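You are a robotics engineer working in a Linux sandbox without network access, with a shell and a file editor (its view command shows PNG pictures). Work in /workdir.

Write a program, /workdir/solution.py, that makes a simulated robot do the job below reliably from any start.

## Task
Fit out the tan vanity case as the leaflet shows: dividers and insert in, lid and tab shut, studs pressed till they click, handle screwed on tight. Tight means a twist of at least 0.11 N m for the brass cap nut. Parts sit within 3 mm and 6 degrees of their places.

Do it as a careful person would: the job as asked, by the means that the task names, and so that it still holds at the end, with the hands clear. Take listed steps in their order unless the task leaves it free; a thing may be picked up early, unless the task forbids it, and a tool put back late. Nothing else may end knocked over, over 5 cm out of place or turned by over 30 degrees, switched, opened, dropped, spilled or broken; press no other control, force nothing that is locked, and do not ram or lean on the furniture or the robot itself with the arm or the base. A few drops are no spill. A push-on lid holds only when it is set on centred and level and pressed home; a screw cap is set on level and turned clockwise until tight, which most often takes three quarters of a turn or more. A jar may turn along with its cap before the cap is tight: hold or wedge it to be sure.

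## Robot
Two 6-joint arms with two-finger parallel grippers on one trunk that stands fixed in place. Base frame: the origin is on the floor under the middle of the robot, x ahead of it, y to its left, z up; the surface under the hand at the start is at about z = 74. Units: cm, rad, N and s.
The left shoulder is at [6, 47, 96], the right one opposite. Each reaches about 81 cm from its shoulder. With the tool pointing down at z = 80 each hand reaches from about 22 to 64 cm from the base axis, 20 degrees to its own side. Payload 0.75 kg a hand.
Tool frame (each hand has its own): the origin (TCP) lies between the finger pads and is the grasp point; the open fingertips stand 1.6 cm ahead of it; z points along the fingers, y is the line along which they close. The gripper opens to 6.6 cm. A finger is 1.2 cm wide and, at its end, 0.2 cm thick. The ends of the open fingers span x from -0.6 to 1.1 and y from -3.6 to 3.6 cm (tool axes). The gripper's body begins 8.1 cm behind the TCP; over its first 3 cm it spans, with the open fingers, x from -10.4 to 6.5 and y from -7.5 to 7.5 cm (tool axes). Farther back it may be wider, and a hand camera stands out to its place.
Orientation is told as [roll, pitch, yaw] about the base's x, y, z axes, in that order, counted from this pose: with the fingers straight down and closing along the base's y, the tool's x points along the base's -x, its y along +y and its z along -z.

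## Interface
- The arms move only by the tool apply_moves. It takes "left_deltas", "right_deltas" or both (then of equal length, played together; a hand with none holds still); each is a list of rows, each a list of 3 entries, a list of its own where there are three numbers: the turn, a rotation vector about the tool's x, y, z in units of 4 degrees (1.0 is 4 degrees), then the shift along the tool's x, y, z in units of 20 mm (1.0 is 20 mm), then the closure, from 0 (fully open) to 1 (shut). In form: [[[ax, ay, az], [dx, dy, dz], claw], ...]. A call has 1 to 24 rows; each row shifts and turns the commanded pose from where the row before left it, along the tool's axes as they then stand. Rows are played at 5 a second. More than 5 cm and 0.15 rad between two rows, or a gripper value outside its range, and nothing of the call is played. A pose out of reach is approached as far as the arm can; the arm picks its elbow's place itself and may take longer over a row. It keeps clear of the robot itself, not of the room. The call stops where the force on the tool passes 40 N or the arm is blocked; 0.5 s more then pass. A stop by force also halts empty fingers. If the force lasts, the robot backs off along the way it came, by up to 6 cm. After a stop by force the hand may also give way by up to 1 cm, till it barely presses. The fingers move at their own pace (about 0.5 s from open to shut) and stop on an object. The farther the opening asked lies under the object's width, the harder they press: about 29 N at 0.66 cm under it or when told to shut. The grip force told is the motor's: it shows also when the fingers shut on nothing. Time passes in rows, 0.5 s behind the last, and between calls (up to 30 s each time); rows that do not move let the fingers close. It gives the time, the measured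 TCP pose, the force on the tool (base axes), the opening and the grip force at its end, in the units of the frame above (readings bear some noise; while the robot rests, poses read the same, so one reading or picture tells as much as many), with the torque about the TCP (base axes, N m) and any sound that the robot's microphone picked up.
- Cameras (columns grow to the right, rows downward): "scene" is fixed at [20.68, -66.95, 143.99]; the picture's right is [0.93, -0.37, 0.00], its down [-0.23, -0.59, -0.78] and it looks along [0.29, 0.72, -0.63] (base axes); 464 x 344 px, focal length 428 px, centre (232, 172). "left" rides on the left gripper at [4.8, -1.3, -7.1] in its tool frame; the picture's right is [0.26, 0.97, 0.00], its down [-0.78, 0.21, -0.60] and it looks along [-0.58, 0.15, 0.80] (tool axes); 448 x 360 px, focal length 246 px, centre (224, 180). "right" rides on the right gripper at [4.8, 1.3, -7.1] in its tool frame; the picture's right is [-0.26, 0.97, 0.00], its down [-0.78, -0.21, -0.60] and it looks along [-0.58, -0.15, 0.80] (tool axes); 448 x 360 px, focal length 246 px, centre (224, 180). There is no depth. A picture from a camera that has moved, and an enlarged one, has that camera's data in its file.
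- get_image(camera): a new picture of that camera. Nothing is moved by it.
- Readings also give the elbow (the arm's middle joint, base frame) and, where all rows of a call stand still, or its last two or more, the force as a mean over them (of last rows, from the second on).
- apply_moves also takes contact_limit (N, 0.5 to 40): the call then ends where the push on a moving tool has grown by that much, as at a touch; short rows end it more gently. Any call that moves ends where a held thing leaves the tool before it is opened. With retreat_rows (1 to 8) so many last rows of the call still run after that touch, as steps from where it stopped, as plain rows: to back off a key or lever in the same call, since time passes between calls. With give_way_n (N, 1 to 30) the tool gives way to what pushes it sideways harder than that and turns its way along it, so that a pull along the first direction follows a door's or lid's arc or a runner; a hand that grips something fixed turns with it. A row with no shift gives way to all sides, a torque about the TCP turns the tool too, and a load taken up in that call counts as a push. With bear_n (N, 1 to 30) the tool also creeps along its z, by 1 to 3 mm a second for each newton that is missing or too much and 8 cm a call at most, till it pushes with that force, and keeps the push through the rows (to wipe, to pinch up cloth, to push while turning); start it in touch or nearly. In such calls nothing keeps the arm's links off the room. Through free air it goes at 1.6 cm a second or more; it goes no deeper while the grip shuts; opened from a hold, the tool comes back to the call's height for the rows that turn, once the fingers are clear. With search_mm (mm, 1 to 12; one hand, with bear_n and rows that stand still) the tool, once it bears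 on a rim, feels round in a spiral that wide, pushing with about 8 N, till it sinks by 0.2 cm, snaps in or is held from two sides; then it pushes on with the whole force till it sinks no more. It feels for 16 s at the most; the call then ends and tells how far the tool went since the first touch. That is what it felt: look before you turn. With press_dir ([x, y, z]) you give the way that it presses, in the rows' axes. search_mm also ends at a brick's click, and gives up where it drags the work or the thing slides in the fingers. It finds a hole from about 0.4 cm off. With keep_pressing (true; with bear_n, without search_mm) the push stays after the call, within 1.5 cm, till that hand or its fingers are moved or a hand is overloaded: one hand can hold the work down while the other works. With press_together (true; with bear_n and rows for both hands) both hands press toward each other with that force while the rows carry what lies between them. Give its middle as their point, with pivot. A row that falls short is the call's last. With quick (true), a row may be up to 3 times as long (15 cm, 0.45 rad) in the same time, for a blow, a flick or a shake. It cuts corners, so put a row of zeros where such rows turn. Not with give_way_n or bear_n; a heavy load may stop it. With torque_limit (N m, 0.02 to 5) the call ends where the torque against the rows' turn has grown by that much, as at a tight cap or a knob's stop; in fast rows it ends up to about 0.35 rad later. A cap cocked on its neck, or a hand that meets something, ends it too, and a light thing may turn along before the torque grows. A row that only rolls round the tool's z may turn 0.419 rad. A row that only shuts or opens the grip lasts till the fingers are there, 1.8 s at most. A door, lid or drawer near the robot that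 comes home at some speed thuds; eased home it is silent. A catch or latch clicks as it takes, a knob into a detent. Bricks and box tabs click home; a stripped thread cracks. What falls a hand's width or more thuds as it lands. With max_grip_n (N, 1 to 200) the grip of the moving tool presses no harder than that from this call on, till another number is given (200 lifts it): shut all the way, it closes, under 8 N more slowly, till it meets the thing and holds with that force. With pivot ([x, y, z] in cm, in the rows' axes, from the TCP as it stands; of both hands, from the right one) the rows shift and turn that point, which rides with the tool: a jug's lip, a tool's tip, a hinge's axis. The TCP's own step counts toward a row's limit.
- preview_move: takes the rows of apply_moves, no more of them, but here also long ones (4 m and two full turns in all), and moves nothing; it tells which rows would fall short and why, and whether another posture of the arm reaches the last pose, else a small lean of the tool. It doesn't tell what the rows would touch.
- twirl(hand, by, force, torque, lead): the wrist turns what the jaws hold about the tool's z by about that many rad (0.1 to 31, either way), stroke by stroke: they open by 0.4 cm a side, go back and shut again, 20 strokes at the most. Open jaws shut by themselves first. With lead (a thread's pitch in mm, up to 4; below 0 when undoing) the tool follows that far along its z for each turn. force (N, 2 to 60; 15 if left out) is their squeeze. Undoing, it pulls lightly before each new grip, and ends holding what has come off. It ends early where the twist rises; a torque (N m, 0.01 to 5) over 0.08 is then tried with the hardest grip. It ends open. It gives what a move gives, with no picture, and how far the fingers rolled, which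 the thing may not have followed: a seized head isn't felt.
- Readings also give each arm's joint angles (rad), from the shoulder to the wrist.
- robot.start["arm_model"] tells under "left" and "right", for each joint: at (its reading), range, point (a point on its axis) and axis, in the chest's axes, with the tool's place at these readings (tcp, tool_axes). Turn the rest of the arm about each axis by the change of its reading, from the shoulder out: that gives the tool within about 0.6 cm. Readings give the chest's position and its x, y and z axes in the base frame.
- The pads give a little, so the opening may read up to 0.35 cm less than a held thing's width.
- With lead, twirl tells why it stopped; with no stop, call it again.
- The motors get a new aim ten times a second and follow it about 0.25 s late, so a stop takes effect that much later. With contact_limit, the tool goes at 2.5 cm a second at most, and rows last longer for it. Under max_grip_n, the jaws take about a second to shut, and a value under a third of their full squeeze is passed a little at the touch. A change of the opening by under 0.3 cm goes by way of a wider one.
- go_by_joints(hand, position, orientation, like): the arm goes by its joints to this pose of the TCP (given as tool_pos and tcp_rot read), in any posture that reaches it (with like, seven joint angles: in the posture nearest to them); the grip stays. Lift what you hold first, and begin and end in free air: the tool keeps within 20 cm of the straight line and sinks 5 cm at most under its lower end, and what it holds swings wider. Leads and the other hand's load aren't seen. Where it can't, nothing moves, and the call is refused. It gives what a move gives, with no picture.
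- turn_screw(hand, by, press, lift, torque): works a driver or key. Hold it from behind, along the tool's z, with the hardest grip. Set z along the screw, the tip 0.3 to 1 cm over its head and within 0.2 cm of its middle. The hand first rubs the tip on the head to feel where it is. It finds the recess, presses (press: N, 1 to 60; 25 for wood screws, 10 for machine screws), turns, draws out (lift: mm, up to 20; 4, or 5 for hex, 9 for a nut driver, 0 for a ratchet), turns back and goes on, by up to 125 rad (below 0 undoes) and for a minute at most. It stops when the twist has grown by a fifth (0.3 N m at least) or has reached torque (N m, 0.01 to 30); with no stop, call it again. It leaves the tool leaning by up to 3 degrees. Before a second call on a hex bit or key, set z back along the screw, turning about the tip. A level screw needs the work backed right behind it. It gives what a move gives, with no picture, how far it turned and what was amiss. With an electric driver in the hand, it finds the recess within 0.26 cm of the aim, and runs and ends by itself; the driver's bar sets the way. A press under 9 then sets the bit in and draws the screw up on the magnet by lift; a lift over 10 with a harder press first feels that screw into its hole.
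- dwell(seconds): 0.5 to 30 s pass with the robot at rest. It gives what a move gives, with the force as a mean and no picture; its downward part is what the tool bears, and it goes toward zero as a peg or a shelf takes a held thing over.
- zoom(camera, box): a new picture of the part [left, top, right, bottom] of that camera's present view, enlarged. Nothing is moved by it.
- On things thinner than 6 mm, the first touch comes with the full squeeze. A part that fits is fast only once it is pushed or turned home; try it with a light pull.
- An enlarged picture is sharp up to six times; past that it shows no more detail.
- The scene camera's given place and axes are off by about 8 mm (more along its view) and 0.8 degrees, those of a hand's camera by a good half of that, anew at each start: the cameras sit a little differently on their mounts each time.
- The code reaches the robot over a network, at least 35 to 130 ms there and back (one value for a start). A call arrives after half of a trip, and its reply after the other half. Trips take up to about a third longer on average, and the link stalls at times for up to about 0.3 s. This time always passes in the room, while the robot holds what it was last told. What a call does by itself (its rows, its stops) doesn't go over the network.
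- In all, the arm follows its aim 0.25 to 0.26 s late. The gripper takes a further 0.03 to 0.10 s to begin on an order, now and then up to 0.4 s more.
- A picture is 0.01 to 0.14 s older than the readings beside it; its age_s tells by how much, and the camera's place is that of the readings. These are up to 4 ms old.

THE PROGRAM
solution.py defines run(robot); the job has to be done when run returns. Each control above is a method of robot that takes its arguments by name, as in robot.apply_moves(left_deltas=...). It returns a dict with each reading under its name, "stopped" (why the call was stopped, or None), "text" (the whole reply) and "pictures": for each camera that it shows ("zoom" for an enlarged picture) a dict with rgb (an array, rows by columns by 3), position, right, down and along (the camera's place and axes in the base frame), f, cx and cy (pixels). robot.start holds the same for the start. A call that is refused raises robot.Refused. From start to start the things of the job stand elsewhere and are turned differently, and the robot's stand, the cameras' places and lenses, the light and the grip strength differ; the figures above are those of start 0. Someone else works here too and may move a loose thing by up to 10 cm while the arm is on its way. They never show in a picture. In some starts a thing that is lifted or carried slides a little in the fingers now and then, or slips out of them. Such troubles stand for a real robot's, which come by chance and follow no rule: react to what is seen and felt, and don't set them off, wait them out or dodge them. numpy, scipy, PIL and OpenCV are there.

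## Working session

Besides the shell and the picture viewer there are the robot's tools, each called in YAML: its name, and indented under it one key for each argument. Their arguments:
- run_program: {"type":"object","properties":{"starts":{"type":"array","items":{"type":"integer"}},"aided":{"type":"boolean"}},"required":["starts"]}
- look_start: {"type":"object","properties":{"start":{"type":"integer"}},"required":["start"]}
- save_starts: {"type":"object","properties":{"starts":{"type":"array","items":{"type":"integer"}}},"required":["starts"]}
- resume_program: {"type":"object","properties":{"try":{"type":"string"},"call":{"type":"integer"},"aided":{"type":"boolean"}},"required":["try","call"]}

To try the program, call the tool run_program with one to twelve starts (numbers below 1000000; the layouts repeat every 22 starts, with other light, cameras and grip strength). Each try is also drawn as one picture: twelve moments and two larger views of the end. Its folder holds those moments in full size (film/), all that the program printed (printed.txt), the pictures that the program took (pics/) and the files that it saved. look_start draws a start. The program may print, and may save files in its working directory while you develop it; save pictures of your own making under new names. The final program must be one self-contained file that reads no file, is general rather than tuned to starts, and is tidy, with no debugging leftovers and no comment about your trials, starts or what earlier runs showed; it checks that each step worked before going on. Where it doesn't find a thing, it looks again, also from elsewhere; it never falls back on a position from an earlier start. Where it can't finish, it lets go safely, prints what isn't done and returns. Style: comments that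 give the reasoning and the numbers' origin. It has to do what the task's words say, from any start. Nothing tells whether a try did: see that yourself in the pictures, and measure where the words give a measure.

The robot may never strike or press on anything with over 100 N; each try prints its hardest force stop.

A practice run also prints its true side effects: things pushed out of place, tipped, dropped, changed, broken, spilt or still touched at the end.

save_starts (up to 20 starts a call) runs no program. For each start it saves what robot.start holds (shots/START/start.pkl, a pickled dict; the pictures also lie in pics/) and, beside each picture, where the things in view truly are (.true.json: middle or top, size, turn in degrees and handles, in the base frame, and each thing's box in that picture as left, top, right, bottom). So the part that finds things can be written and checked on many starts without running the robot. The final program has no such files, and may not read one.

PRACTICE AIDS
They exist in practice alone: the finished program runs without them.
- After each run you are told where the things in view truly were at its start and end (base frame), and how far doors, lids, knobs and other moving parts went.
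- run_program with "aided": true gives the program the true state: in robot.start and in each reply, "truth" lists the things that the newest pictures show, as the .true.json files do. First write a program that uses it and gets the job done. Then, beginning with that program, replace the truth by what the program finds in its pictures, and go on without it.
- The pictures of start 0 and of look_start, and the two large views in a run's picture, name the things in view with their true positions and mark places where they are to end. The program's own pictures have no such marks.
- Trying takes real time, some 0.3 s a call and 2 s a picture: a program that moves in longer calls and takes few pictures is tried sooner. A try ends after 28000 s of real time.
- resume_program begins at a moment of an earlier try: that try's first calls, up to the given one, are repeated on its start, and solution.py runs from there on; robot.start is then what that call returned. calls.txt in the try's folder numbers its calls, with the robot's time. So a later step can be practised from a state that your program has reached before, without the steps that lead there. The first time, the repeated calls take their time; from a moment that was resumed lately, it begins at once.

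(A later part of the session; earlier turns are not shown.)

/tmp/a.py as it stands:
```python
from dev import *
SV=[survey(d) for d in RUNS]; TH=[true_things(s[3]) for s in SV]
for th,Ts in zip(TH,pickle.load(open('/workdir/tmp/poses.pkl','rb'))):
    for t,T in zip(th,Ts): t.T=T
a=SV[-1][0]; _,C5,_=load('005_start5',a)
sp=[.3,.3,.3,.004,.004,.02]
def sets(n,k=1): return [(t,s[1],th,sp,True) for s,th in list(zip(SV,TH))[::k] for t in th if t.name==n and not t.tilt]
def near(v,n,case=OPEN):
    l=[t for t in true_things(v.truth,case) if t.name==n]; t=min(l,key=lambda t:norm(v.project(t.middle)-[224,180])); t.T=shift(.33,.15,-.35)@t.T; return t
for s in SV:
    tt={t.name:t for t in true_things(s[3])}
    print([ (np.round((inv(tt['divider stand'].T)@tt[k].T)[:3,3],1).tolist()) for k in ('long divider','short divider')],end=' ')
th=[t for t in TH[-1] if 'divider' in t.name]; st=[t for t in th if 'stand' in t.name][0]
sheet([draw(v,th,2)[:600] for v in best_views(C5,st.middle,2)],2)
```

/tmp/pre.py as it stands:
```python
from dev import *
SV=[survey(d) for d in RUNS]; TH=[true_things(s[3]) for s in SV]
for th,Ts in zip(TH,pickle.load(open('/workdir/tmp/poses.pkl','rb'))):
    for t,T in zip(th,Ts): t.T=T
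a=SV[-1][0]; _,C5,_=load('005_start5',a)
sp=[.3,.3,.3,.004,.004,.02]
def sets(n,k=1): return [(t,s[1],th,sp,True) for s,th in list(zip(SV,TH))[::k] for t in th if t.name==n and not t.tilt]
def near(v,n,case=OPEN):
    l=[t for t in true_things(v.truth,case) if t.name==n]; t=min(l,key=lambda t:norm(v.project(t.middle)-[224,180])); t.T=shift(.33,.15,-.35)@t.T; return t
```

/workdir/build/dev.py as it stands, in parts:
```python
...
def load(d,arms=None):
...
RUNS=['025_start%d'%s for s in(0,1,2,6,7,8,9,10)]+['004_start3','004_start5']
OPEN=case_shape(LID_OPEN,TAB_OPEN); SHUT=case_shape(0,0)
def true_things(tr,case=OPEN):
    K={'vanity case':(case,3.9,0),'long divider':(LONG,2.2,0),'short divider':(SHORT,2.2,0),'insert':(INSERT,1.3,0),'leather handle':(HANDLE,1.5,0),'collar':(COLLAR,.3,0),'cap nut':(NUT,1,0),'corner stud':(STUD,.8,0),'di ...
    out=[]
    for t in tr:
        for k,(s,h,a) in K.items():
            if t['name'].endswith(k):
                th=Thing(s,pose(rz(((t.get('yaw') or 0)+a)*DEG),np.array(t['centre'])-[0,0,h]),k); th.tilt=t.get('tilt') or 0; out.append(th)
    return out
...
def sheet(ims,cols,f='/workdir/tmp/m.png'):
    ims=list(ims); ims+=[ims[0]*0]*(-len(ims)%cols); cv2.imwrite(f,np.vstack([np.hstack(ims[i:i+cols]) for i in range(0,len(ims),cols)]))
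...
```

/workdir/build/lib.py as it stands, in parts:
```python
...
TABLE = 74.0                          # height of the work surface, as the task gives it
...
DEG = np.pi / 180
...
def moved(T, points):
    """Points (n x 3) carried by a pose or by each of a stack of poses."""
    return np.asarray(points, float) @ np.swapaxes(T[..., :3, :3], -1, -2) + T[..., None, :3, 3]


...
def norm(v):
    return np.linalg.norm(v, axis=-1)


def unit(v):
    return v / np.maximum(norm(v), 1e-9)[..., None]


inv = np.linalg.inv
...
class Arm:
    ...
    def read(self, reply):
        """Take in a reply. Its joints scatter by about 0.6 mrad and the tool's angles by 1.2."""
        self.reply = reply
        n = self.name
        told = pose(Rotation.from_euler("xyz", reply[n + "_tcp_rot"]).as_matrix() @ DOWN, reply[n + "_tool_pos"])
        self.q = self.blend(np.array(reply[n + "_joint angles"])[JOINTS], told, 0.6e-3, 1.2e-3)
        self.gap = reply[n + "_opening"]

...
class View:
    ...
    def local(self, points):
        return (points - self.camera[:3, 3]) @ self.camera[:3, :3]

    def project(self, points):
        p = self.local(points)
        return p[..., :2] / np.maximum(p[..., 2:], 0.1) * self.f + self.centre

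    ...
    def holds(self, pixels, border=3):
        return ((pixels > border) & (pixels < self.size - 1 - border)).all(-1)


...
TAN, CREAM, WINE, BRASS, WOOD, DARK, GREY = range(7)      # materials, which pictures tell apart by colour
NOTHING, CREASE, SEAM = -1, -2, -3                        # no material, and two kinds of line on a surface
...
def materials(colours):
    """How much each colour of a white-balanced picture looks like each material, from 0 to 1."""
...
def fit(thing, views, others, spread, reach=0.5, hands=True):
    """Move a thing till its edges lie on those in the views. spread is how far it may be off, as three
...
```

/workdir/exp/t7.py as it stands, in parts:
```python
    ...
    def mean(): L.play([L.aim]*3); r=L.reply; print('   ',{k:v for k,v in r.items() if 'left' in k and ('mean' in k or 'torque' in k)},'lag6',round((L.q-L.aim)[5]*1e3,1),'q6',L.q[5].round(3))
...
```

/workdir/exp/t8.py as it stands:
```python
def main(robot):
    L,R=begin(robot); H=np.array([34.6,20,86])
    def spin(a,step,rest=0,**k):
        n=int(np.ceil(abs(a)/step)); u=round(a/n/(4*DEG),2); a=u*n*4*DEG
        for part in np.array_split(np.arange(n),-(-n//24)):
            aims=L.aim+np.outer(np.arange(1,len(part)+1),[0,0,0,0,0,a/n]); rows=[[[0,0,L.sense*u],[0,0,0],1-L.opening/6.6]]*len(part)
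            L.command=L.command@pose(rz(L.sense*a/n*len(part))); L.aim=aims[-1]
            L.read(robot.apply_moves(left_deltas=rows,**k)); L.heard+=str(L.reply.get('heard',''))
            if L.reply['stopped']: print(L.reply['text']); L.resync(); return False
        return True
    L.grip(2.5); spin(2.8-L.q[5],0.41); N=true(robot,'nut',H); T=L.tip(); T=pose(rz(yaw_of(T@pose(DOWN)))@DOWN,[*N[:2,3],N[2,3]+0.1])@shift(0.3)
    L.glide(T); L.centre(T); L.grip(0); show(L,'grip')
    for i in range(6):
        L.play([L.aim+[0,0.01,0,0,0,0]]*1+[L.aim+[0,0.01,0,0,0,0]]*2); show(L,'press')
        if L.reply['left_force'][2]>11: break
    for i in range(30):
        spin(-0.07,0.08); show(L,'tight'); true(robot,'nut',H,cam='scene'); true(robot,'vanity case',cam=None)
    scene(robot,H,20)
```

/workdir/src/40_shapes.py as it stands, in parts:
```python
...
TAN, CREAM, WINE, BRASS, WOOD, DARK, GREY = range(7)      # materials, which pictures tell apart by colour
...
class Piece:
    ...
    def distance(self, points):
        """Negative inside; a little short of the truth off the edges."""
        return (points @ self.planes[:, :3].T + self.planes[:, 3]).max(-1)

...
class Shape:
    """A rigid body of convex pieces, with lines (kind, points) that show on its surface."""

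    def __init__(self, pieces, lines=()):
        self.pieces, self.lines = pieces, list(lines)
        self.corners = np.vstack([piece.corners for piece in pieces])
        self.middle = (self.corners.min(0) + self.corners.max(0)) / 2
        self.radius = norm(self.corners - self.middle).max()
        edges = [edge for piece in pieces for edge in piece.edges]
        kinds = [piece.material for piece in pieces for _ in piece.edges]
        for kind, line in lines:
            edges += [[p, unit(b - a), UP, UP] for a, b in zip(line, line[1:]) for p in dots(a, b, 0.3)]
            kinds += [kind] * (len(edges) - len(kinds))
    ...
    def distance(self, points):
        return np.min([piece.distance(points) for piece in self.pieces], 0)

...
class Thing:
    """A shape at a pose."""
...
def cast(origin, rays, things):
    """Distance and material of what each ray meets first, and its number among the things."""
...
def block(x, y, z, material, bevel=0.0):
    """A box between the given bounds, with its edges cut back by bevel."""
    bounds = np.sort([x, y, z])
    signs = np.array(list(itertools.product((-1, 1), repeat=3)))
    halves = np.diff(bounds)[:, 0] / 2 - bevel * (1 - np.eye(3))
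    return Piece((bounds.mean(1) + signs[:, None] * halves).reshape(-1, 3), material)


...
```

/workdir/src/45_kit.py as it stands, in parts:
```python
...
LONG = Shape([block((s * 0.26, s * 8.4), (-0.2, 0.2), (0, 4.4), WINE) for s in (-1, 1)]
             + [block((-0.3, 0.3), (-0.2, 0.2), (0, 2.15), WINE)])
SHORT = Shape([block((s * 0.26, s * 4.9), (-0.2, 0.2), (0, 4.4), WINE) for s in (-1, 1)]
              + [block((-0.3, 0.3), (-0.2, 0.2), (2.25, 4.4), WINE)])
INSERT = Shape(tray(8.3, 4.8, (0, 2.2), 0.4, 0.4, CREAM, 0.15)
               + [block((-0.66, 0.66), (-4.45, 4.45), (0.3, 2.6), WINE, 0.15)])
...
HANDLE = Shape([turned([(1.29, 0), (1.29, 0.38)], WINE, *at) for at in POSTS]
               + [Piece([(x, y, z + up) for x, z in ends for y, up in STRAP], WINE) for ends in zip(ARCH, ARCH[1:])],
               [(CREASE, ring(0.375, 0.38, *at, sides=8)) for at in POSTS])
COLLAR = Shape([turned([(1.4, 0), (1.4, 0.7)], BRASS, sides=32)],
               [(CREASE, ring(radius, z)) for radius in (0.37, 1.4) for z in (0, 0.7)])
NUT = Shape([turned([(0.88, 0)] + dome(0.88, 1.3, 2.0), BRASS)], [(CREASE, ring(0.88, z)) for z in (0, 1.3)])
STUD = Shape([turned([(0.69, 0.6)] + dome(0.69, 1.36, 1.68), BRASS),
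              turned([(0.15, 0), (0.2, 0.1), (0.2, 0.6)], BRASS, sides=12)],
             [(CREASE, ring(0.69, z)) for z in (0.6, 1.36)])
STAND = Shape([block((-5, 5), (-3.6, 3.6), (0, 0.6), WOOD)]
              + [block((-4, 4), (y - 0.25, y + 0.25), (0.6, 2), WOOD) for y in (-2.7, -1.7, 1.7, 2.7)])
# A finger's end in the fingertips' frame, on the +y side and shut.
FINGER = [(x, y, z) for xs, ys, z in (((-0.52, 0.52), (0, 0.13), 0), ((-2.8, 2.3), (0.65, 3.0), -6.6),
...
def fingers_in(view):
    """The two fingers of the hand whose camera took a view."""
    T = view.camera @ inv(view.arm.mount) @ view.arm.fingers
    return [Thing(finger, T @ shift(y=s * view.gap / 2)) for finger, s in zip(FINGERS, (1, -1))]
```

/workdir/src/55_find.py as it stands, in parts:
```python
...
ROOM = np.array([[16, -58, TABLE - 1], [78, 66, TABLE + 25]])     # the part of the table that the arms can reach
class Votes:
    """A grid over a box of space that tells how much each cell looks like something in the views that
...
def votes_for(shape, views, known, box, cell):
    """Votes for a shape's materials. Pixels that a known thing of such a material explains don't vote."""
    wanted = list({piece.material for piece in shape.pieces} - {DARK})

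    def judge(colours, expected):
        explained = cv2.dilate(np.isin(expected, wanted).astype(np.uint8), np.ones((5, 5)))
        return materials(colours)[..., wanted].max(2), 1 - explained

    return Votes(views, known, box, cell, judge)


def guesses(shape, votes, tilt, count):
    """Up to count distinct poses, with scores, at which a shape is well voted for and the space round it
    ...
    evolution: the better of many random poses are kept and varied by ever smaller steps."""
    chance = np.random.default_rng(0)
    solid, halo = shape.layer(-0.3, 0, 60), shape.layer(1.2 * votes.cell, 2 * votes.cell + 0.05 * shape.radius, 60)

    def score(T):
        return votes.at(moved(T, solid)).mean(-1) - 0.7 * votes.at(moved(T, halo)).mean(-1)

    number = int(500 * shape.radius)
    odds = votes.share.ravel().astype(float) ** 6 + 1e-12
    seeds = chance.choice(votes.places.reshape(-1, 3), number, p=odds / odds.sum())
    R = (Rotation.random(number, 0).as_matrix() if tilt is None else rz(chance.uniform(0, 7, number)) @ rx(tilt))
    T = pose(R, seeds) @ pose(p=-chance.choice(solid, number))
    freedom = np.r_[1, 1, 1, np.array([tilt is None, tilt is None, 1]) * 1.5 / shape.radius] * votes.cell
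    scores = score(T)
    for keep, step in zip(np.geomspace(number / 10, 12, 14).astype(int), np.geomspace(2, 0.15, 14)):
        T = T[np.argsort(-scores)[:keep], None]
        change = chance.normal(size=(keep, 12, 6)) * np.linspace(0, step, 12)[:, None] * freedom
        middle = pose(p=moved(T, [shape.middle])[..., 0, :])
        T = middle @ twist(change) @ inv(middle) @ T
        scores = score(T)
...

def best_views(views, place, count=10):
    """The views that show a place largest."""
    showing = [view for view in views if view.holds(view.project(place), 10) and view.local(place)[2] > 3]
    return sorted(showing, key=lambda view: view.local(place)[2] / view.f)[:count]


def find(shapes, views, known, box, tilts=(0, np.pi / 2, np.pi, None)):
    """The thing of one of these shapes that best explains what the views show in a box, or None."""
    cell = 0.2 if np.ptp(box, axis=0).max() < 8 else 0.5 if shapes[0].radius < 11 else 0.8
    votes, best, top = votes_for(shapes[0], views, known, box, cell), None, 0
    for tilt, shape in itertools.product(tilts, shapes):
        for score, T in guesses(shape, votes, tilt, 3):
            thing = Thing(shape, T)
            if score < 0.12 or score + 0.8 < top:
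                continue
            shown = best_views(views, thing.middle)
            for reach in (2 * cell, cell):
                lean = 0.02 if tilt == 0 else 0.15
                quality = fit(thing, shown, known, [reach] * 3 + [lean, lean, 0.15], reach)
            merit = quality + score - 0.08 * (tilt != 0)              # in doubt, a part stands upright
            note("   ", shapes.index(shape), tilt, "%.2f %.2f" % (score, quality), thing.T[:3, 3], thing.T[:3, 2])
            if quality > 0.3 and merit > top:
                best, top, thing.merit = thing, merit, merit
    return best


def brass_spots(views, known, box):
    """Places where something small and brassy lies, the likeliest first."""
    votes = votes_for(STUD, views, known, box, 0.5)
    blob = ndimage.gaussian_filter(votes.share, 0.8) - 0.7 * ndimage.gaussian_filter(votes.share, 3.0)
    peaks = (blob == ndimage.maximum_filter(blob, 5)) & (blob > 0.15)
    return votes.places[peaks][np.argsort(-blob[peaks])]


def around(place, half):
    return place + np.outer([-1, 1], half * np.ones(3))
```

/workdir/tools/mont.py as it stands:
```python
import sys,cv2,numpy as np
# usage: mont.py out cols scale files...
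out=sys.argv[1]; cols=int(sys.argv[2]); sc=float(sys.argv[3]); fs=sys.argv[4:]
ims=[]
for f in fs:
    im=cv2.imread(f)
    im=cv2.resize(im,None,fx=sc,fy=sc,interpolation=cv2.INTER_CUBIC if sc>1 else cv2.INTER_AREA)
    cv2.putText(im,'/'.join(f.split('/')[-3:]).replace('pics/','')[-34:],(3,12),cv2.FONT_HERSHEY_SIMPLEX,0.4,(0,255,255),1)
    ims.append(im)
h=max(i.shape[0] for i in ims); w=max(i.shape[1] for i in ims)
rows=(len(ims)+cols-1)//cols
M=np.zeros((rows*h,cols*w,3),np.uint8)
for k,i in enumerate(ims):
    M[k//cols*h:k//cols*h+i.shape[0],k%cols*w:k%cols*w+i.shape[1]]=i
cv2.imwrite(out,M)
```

View /workdir/tmp/m.png

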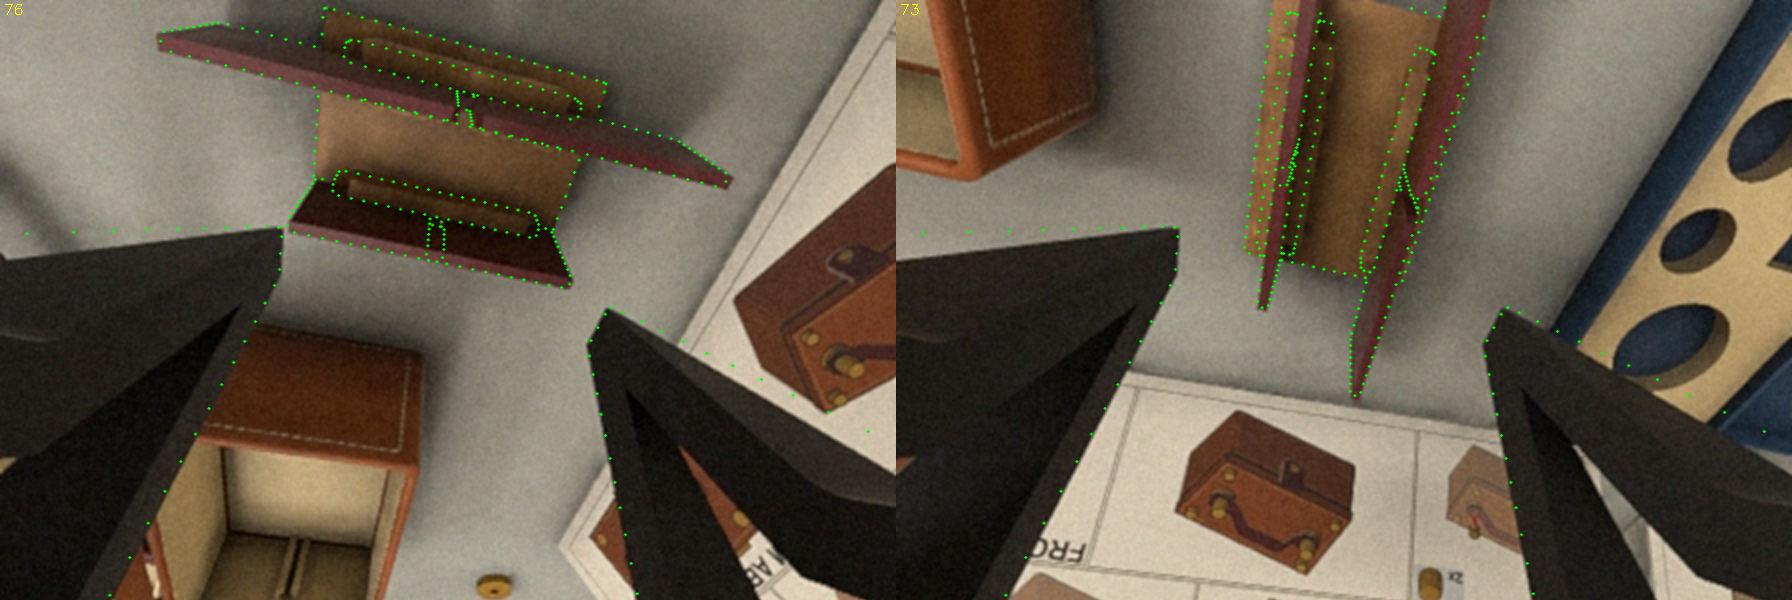

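```bash
cd /workdir; python - <<'E'
s=open('src/45_kit.py').read()
a=s.index('STAND = Shape'); b=s.index("# A finger's end")
s=s[:a]+'''# A divider with its seat in the stand, which hides all but its upper 3 cm.
SEAT = Shape([block((-5, 5), (-1.4, 1.4), (-0.6, 0), WOOD)]
             + [block((-3.5, 3.5), (s * 0.25, s * 0.75), (0, 1.4), WOOD) for s in (-1, 1)])
STOOD = {divider: Shape(divider.pieces + SEAT.pieces, core=Shape([block((-end, end), (-0.2, 0.2), (1.4, 4.4), WINE)]))
         for divider, end in ((LONG, 8.4), (SHORT, 4.9))}
'''+s[b:]
open('src/45_kit.py','w').write(s)
s=open('src/40_shapes.py').read()
s=s.replace('''show on its surface."""

    def __init__(self, pieces, lines=()):
        self.pieces, self.lines = pieces, list(lines)''','''show on its surface. Its core is
    the part of it by whose colours it is searched for."""

    def __init__(self, pieces, lines=(), core=None):
        self.pieces, self.lines, self.core = pieces, list(lines), core or self''')
open('src/40_shapes.py','w').write(s)
s=open('src/55_find.py').read()
s=s.replace("for piece in shape.pieces}","for piece in shape.core.pieces}").replace("in guesses(shape, votes","in guesses(shape.core, votes")
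open('src/55_find.py','w').write(s)
s=open('build/dev.py').read()
s=s.replace("def true_things","STAND = Shape([block((-5, 5), (-3.6, 3.6), (0, 0.6), WOOD)]+ [block((-3.5, 3.5), (y - 0.25, y + 0.25), (0.6, 2), WOOD) for y in (-2.7, -1.7, 1.7, 2.7)])\ndef true_things")
open('build/dev.py','w').write(s)
E
tools/mk; cd build; cat /tmp/pre.py > /tmp/a.py; cat >> /tmp/a.py <<'E'
low=ROOM.copy(); low[1,2]=82
def err(t,u): return u.shape.distance(moved(inv(u.T)@t.T,u.shape.corners)).max()
K=int(os.environ['K'])
for s,th,r in list(zip(SV,TH,RUNS))[K::2]:
    known=[]; o=[]; t0=time.time()
    for sh,box in ((OPEN,ROOM),(INSERT,low),(LONG,low),(HANDLE,low),(SHORT,low)):
        t=find([STOOD.get(sh,sh)],s[1],known,box,(0,))
        if t is None: o.append('NONE'); continue
        known.append(t); o.append('%.2f/%.2f'%(t.merit,min([err(t,u) for u in th if u.shape is sh]+[99])))
    print(r,*o,'%.0f s'%(time.time()-t0),flush=True)
    o=[]; B=[STUD,NUT,COLLAR]
    for p in brass_spots(s[1],known,low)[:12]:
        u=min(th,key=lambda u:norm(u.middle-p)); tru=('SNC'[B.index(u.shape)]+('%d'%u.tilt if u.tilt else '')) if norm(u.middle-p)<1.5 and u.shape in B else '-z%.0f'%p[2]
        t=find(B,best_views(s[1],p),known,around(p,2.6))
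        o.append(tru+':'+('none' if t is None else '%s%.0f %.2f'%('SNC'[B.index(t.shape)],np.arccos(t.T[2,2])/DEG,t.merit)))
    print('   ',' | '.join(o),'%.0f s'%(time.time()-t0),flush=True)
E
export OMP_NUM_THREADS=1 OPENBLAS_NUM_THREADS=1; K=0 python - </tmp/a.py >/tmp/o0 2>&1 & K=1 python - </tmp/a.py > /tmp/o1 2>&1; wait; cat /tmp/o0 /tmp/o1
```

```text
025_start0 1.10/0.06 1.41/0.21 1.15/0.03 1.45/0.13 0.87/0.10 10 s
    -z74:N117 1.06 | -z74:N118 1.10 | N:N1 1.44 | C:C1 1.16 | N87:N1 1.03 | C:C1 1.03 | S:N1 1.07 | -z77:C79 0.70 | S:S1 1.41 | S:S0 1.40 | -z76:C99 0.80 | S:S1 1.37 66 s
025_start2 1.11/0.09 1.25/0.27 1.08/0.11 1.37/0.03 1.11/0.23 9 s
    -z74:N67 1.01 | -z74:N107 1.04 | C:C1 1.08 | C:C1 1.14 | N:N1 1.29 | N:N1 1.31 | S:S1 1.32 | S:S1 1.12 | S:S1 1.16 | S90:S94 0.86 | -z76:C85 0.60 | -z76:C86 0.69 67 s
025_start7 1.13/0.08 1.38/0.30 1.17/0.08 1.49/0.08 1.21/0.10 9 s
    -z74:N113 1.01 | -z74:N119 1.04 | N:N1 1.31 | N:N0 1.25 | C:C1 0.92 | C38:C39 1.11 | -z76:S0 0.91 | -z78:N0 0.82 | S:S1 1.33 | S:S0 1.37 | S:S0 1.39 | S:S1 1.32 61 s
025_start9 1.07/0.12 1.32/0.28 1.18/0.03 1.42/0.11 1.16/0.07 9 s
    C:C2 1.19 | -z74:N110 0.90 | -z74:N124 0.99 | N:N1 1.34 | N:N1 1.28 | C:C1 0.97 | S:S0 1.31 | S:S1 1.34 | S:S1 1.24 | S:S1 1.30 | -z79:C94 0.67 | -z78:none 64 s
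004_start3 1.13/0.04 1.33/0.17 1.09/0.04 1.44/0.19 0.94/0.05 9 s
    N:N1 1.36 | C:C1 1.19 | N:N0 1.37 | -z74:N117 1.01 | -z74:N114 0.98 | C:C1 1.11 | S:S1 1.38 | -z76:C56 0.74 | S:S0 1.35 | -z76:C121 0.94 | -z78:C120 0.85 | -z77:C93 0.68 69 s
025_start1 1.13/0.07 1.32/0.08 1.07/0.03 1.48/0.17 0.92/0.08 11 s
    C:C1 1.25 | -z74:N121 1.04 | -z74:N84 0.95 | C:C1 1.08 | N:N1 1.32 | N87:N89 1.10 | S:S1 1.38 | -z80:C93 0.85 | -z82:C99 0.90 | -z80:C80 0.92 | S:S1 1.26 | -z80:C94 0.82 78 s
025_start6 1.20/0.03 1.36/0.24 1.20/0.06 1.49/0.19 1.19/0.06 9 s
    -z74:N1 1.00 | N:N1 1.39 | N:N1 1.41 | -z74:N1 0.96 | S:S0 1.47 | S:S0 1.38 | C:C3 0.93 | C:C1 1.08 | S:S0 1.43 | S:S1 1.32 | -z82:S84 1.07 | -z76:C116 0.91 61 s
025_start8 1.23/0.06 1.39/0.29 1.23/0.03 1.47/0.23 1.12/0.10 9 s
    -z75:N115 1.07 | N:N0 1.38 | N:N1 1.37 | -z75:N119 1.03 | C:C1 1.14 | C:C1 1.08 | S:S0 1.34 | S:S0 1.42 | S:S1 1.42 | S:S1 1.35 | -z82:none | -z82:C89 0.82 56 s
025_start10 1.12/0.13 1.33/0.18 1.27/0.04 1.47/0.05 0.93/0.04 10 s
    N:N1 1.41 | -z74:N109 1.06 | N:N0 1.41 | -z74:N119 0.95 | C:C1 1.19 | C:C1 1.16 | S:S0 1.42 | S:S1 1.40 | S:S1 1.43 | S:S0 1.37 | -z82:S101 0.70 | -z78:none 65 s
004_start5 1.07/0.08 1.33/0.41 1.02/0.13 1.45/0.14 1.00/0.05 9 s
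    C:C3 1.23 | C:C0 1.23 | N:N1 1.34 | -z74:N120 0.99 | N:N0 1.35 | -z74:N109 1.03 | S:S0 1.24 | S:S1 1.35 | S:S1 1.36 | S:S1 1.36 | -z76:C94 0.80 | -z76:C94 0.80 68 s
```

```bash
cd /workdir/build; cat /tmp/pre.py > /tmp/a.py; cat >> /tmp/a.py <<'E'
def crop(v,p,h=3.5):
    u=v.project(p); s=v.f/v.local(p)[2]*h*2/150
    im=cv2.warpAffine(v.rgb[...,::-1],np.array([[s,0,u[0]-75*s],[0,s,u[1]-75*s]]),(150,150),flags=cv2.INTER_CUBIC|cv2.WARP_INVERSE_MAP); return np.clip(im*(150/v.arm.white.max()),0,255).astype(np.uint8)
ims=[]
b=[t for t in SV[0][3] if 'bearing' in t['name']]; print(b[0], {t['name'] for s in SV for t in s[3]})
for s,p in ((SV[0],np.array(b[0]['centre'])),(SV[3],np.array([t for t in SV[3][3] if 'bearing' in t['name']][0]['centre'])),(SV[0],[t for t in TH[0] if t.tilt][0].middle),(SV[2],[t for t in TH[2] if t.tilt][0].middle)):
    ims+=[crop(v,p) for v in best_views(s[1],p,8)]
sheet(ims,8)
E
python - </tmp/a.py; sed -n '/^def crop/,/^ims/p' /tmp/a.py | head -3 >> dev.py
```

```text
Traceback (most recent call last):
  File "<stdin>", line 14, in <module>
IndexError: list index out of range
```

View /workdir/tmp/m.png

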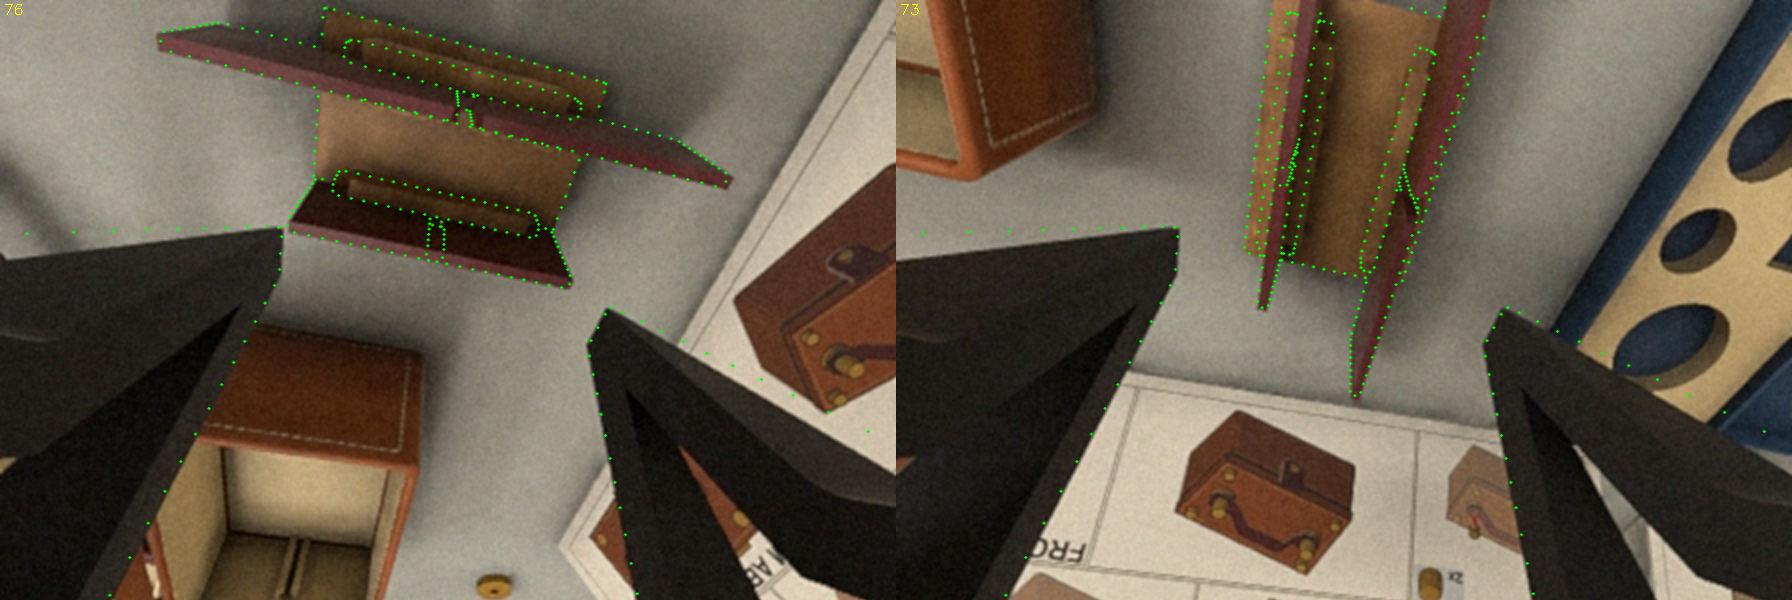

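```bash
cd /workdir/build; rm -f ../tmp/m.png; cat /tmp/pre.py > /tmp/a.py; cat >> /tmp/a.py <<'E'
ims=[]; low=ROOM.copy(); low[1,2]=78
print({t['name'] for s in SV for t in s[3]})
for s,p in ((SV[0],brass_spots(SV[0][1],[],low)[0]),(SV[3],brass_spots(SV[3][1],[],low)[0]),(SV[0],[t for t in TH[0] if t.tilt][0].middle),(SV[2],[t for t in TH[2] if t.tilt][0].middle)):
    ims+=[crop(v,p) for v in best_views(s[1],p,8)]; print(p)
sheet(ims,8)
E
python - </tmp/a.py
```

```text
{'red thumb nut', 'tan vanity case', 'leaflet', 'short divider', 'fittings board', 'closing tab', 'brass cap nut', 'divider stand', 'roller base', 'blue wiper', 'horsehair brush', 'grey suede eraser', 'long divider', 'vanity case lid', 'brass handle collar', 'white cleaner bottle', 'roller cheek', 'cream jewellery insert', 'roller parts board', 'trough lid', 'grooved roller', 'white paint trough', 'black bearing keeper', 'leather handle', 'brass bearing', 'blue gift box', 'brass corner stud', 'brown oil bottle'}
[ 57.5 -33.5  74.5]
[ 53. -30.  74.]
[ 53.44 -23.59  75.39]
[54.6   7.61 74.64]
```

View /workdir/tmp/m.png

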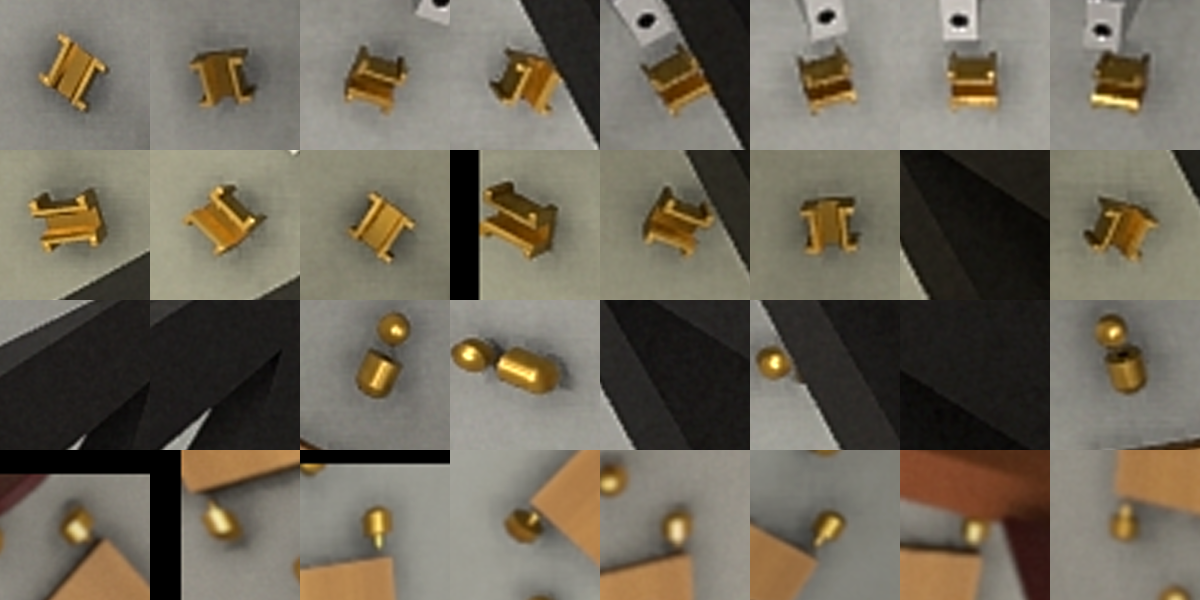

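```bash
cd /workdir; python - <<'E'
s=open('src/55_find.py').read()
a=s.index('def best_views'); b=s.index("def brass_spots")
s=s[:a]+'''def best_views(views, place, known, count=10):
    """The views that show a place largest, with nothing in front of it."""
    def shows(view):
        sight = place - view.camera[:3, 3]
        return (view.holds(view.project(place), 10) and view.local(place)[2] > 3
                and cast(view.camera[:3, 3], unit(sight[None]), known + fingers_in(view))[0][0] > norm(sight) - 1)

    return sorted(filter(shows, views), key=lambda view: view.local(place)[2] / view.f)[:count]


def find(shapes, views, known, box, tilts=(0, np.pi / 2, np.pi, None)):
    """The thing of one of these shapes that best explains what the views show in a box, or None."""
    cell = 0.2 if shapes[0].radius < 2 else 0.5 if shapes[0].radius < 11 else 0.8
    votes, best, top = votes_for(shapes[0], views, known, box, cell), None, 0
    for tilt, shape in itertools.product(tilts, shapes):
        for score, T in guesses(shape.core, votes, tilt, 3):
            thing = Thing(shape, T)
            if score < 0.12 or score + 0.8 < top:
                continue
            shown = best_views(views, thing.middle, known) if len(views) > 10 else views
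            for reach in (2 * cell, cell):
                lean = 0.02 if tilt == 0 else 0.15
                thing.quality = fit(thing, shown, known, [reach] * 3 + [lean, lean, 0.15], reach)
            merit = thing.quality + score - 0.08 * (tilt != 0)        # in doubt, a part stands upright
            if thing.quality > 0.3 and merit > top:
                best, top, thing.merit = thing, merit, merit
    return best


'''+s[b:]
s=s.replace('''    odds = votes.share.ravel().astype(float) ** 6 + 1e-12
''','''    odds = votes.share.ravel().astype(float) ** 6 + 1e-12
    if shape.radius < 2:              # small parts may touch, so each is searched for from the middle of its own box
        odds *= norm(votes.places - votes.places.mean((0, 1, 2))).ravel() < 0.8
''')
s+='''

def clutter(views, known, spots):
    """A map, in cells of 1 cm, of how high things of unknown shape may stand on the table. Space is free
    where pictures look through it at the bare table, at flat wood or at a known thing."""
    def judge(colours, expected, wood_is_free=True):
        smooth = cv2.GaussianBlur(colours, (0, 0), 1.2)
        like, bright = materials(smooth), smooth.mean(2)
        rough = cv2.morphologyEx(bright, cv2.MORPH_GRADIENT, np.ones((3, 3))) > 0.14 * bright
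        bare = (like[..., GREY] > 0.3) & (bright < 1.2) | (like[..., WOOD] > 0.3) & wood_is_free
        solid = (rough | ~bare) & ~ndimage.binary_dilation(expected != NOTHING, iterations=4)
        return cv2.morphologyEx(solid.astype(np.uint8), cv2.MORPH_CLOSE, np.ones((9, 9))), np.ones_like(bright)

    votes = Votes(views, known, ROOM + [0, 0, 1.5], 1.0, judge)
    height = np.cumprod(votes.share > 0.72, 2).sum(2) * 1.0
    floor = Votes(views, known, ROOM * [1, 1, 0] + [[0, 0, TABLE + 0.5], [0, 0, TABLE + 1]], 1.0,
                  lambda colours, expected: judge(colours, expected, False))
    return np.maximum(height, floor.share[..., 0] > 0.6), votes
'''
open('src/55_find.py','w').write(s)
E
tools/mk; cd build; cat /tmp/pre.py > /tmp/a.py; cat >> /tmp/a.py <<'E'
def mosaic(V,k=5):
    g=np.stack(np.meshgrid(np.arange(ROOM[0,0],ROOM[1,0],1/k)-.4,np.arange(ROOM[0,1],ROOM[1,1],1/k)-.4,[74.],indexing='ij'),-1)[:,:,0]; o=[]
    for v in V:
        u=v.project(g); im=cv2.remap(v.rgb/v.arm.white,u.astype(np.float32),None,1); im[~v.holds(u)|(im.max(2)<.35)]=np.nan; o.append(im)
    import warnings; warnings.simplefilter('ignore')
    return np.clip(np.nan_to_num(np.nanmedian(o,0))[...,::-1]*150,0,255).astype(np.uint8)
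ims=[]
for i in (0,2,4,9):
    s=SV[i]; th=[t for t in TH[i] if 'stand' not in t.name]; t0=time.time(); h,vo=clutter(s[1],th,s[2]); print(time.time()-t0)
    m=mosaic(s[1]); c=cv2.applyColorMap(np.clip(np.sqrt(h/25)*255,0,255).astype(np.uint8),cv2.COLORMAP_JET); c[vo.count[...,0]<2]=0; c=cv2.resize(c,None,fx=5,fy=5,interpolation=0)
    for p in s[2]:
        if p[2]>75.5: cv2.circle(m,(int((p[1]-ROOM[0,1])*5+2),int((p[0]-ROOM[0,0])*5+2)),1,cv2.applyColorMap(np.uint8([[min(np.sqrt((p[2]-74)/25),1)*255]]),cv2.COLORMAP_JET)[0,0].tolist(),-1)
    for t in s[3]:
        if 'size' in t and 'brass' not in t['name']:
            p=t['centre']; top=[v for k,v in t.items() if isinstance(v,list) and len(v)==2][0][1]; cv2.putText(c,'%.0f'%(top-74),(int((p[1]-ROOM[0,1])*5-2),int((p[0]-ROOM[0,0])*5+6)),0,.35,(255,255,255))
    ims+=[m,c]
sheet(ims,2)
E
python - </tmp/a.py;  sed -n '/^def mosaic/,/^ims/p' /tmp/a.py | head -6 >> dev.py
```

```text
2.4537642002105713
2.1258416175842285
2.179549217224121
2.1750736236572266
```

View /workdir/tmp/m.png

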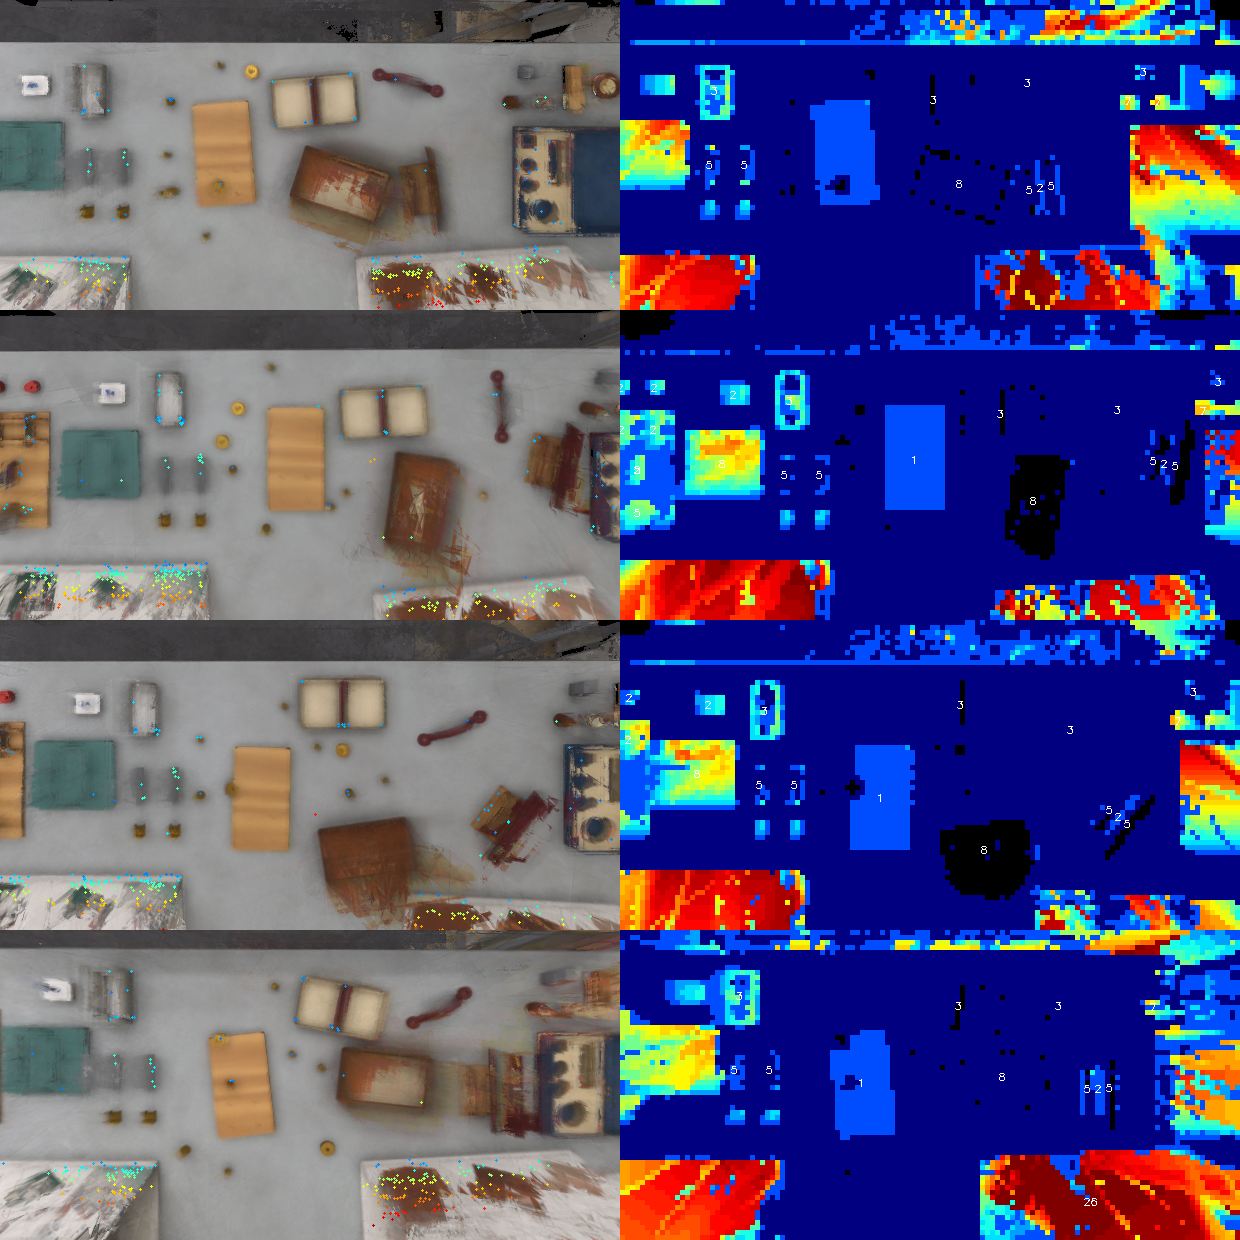

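```bash
cd /workdir; python - <<'E'
import pickle,numpy as np
for s in range(12):
    st=pickle.load(open(f'shots/{s}/start.pkl','rb')); p=st['pictures']['scene']; print(s,np.round(p['position']),np.round(p['along'],2),round(p['f']),p['rgb'].shape[:2],round(st['pictures']['left']['f']),np.round(st['chest position'],1))
print(np.array(st['arm_model']['left']['range']).T)
E
python tools/mont.py tmp/m.png 4 1 runs/025_start{1,2,6,7,8,9,10,0}/pics/0[1-9]*_scene.png; grep -n "def scene" -A6 exp/t0.py; grep -n "def spin" -B1 -A22 exp/t8.py
```

```text
0 [ 21. -67. 144.] [ 0.29  0.72 -0.63] 428 (344, 464) 246 [-0.  0. 96.]
1 [ 12.  -6. 178.] [ 0.3   0.17 -0.94] 362 (344, 464) 246 [-0. -0. 96.]
2 [ 11. -36. 156.] [ 0.29  0.57 -0.77] 374 (344, 464) 246 [ 0.  0. 96.]
3 [ 23. -84. 119.] [ 0.1   0.92 -0.37] 454 (344, 464) 246 [ 0.  0. 96.]
4 [ 31.  77. 148.] [ 0.13 -0.76 -0.64] 436 (344, 464) 246 [-0. -0. 96.]
5 [ 13. -70. 123.] [ 0.32  0.85 -0.42] 473 (344, 464) 246 [-0. -0. 96.]
6 [ -2.  11. 177.] [ 0.34  0.05 -0.94] 354 (344, 464) 246 [-0. -0. 96.]
7 [  9.  21. 185.] [ 0.3  -0.   -0.95] 414 (344, 464) 246 [-0.  0. 96.]
8 [ 13. -77. 124.] [ 0.15  0.9  -0.42] 456 (344, 464) 246 [-0.  0. 96.]
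9 [ -1.  30. 214.] [ 0.31 -0.11 -0.94] 473 (344, 464) 246 [ 0. -0. 96.]
10 [ 19.  13. 188.] [ 0.15  0.06 -0.99] 322 (344, 464) 246 [ 0. -0. 96.]
11 [ 27. 109. 130.] [ 0.15 -0.86 -0.49] 419 (344, 464) 246 [-0. -0. 96.]
[[-3.05433 -1.81514  0.       0.03491 -3.05433 -1.8326  -3.05433]
 [ 3.05433  1.22173  0.       3.10669  3.05433  2.19911  3.05433]]
14:def scene(robot,P,size):
15-    p=SC; R=np.c_[p['right'],p['down'],p['along']]; y=(np.array(P)-p['position'])@R; u=y[:2]/y[2]*p['f']+[232,172]; w=size/y[2]*p['f']/2
16-    return robot.zoom(camera='scene',box=[int(max(u[0]-w,0)),int(max(u[1]-w*.74,0)),int(min(u[0]+w,464)),int(min(u[1]+w*.74,344))])
17-def show(A,tag):
18-    r=A.reply; print(len(A.robot.log)-1,tag,'tip',A.tip()[:3,3],'F',r[A.name+'_force'],'Mz',r[A.name+'_torque'][2],'op',A.gap,A.heard,r['stopped'] or ''); A.heard=''
19-def true(robot,n,P=None,cam='left',say=True):
20-    if cam: robot.get_image(camera=cam)
2-    L,R=begin(robot); H=np.array([34.6,20,86])
3:    def spin(a,step,rest=0,**k):
4-        n=int(np.ceil(abs(a)/step)); u=round(a/n/(4*DEG),2); a=u*n*4*DEG
5-        for part in np.array_split(np.arange(n),-(-n//24)):
6-            aims=L.aim+np.outer(np.arange(1,len(part)+1),[0,0,0,0,0,a/n]); rows=[[[0,0,L.sense*u],[0,0,0],1-L.opening/6.6]]*len(part)
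7-            L.command=L.command@pose(rz(L.sense*a/n*len(part))); L.aim=aims[-1]
8-            L.read(robot.apply_moves(left_deltas=rows,**k)); L.heard+=str(L.reply.get('heard',''))
9-            if L.reply['stopped']: print(L.reply['text']); L.resync(); return False
10-        return True
11-    L.grip(2.5); spin(2.8-L.q[5],0.41); N=true(robot,'nut',H); T=L.tip(); T=pose(rz(yaw_of(T@pose(DOWN)))@DOWN,[*N[:2,3],N[2,3]+0.1])@shift(0.3)
12-    L.glide(T); L.centre(T); L.grip(0); show(L,'grip')
13-    for i in range(6):
14-        L.play([L.aim+[0,0.01,0,0,0,0]]*1+[L.aim+[0,0.01,0,0,0,0]]*2); show(L,'press')
15-        if L.reply['left_force'][2]>11: break
16-    for i in range(30):
17-        spin(-0.07,0.08); show(L,'tight'); true(robot,'nut',H,cam='scene'); true(robot,'vanity case',cam=None)
18-    scene(robot,H,20)
```

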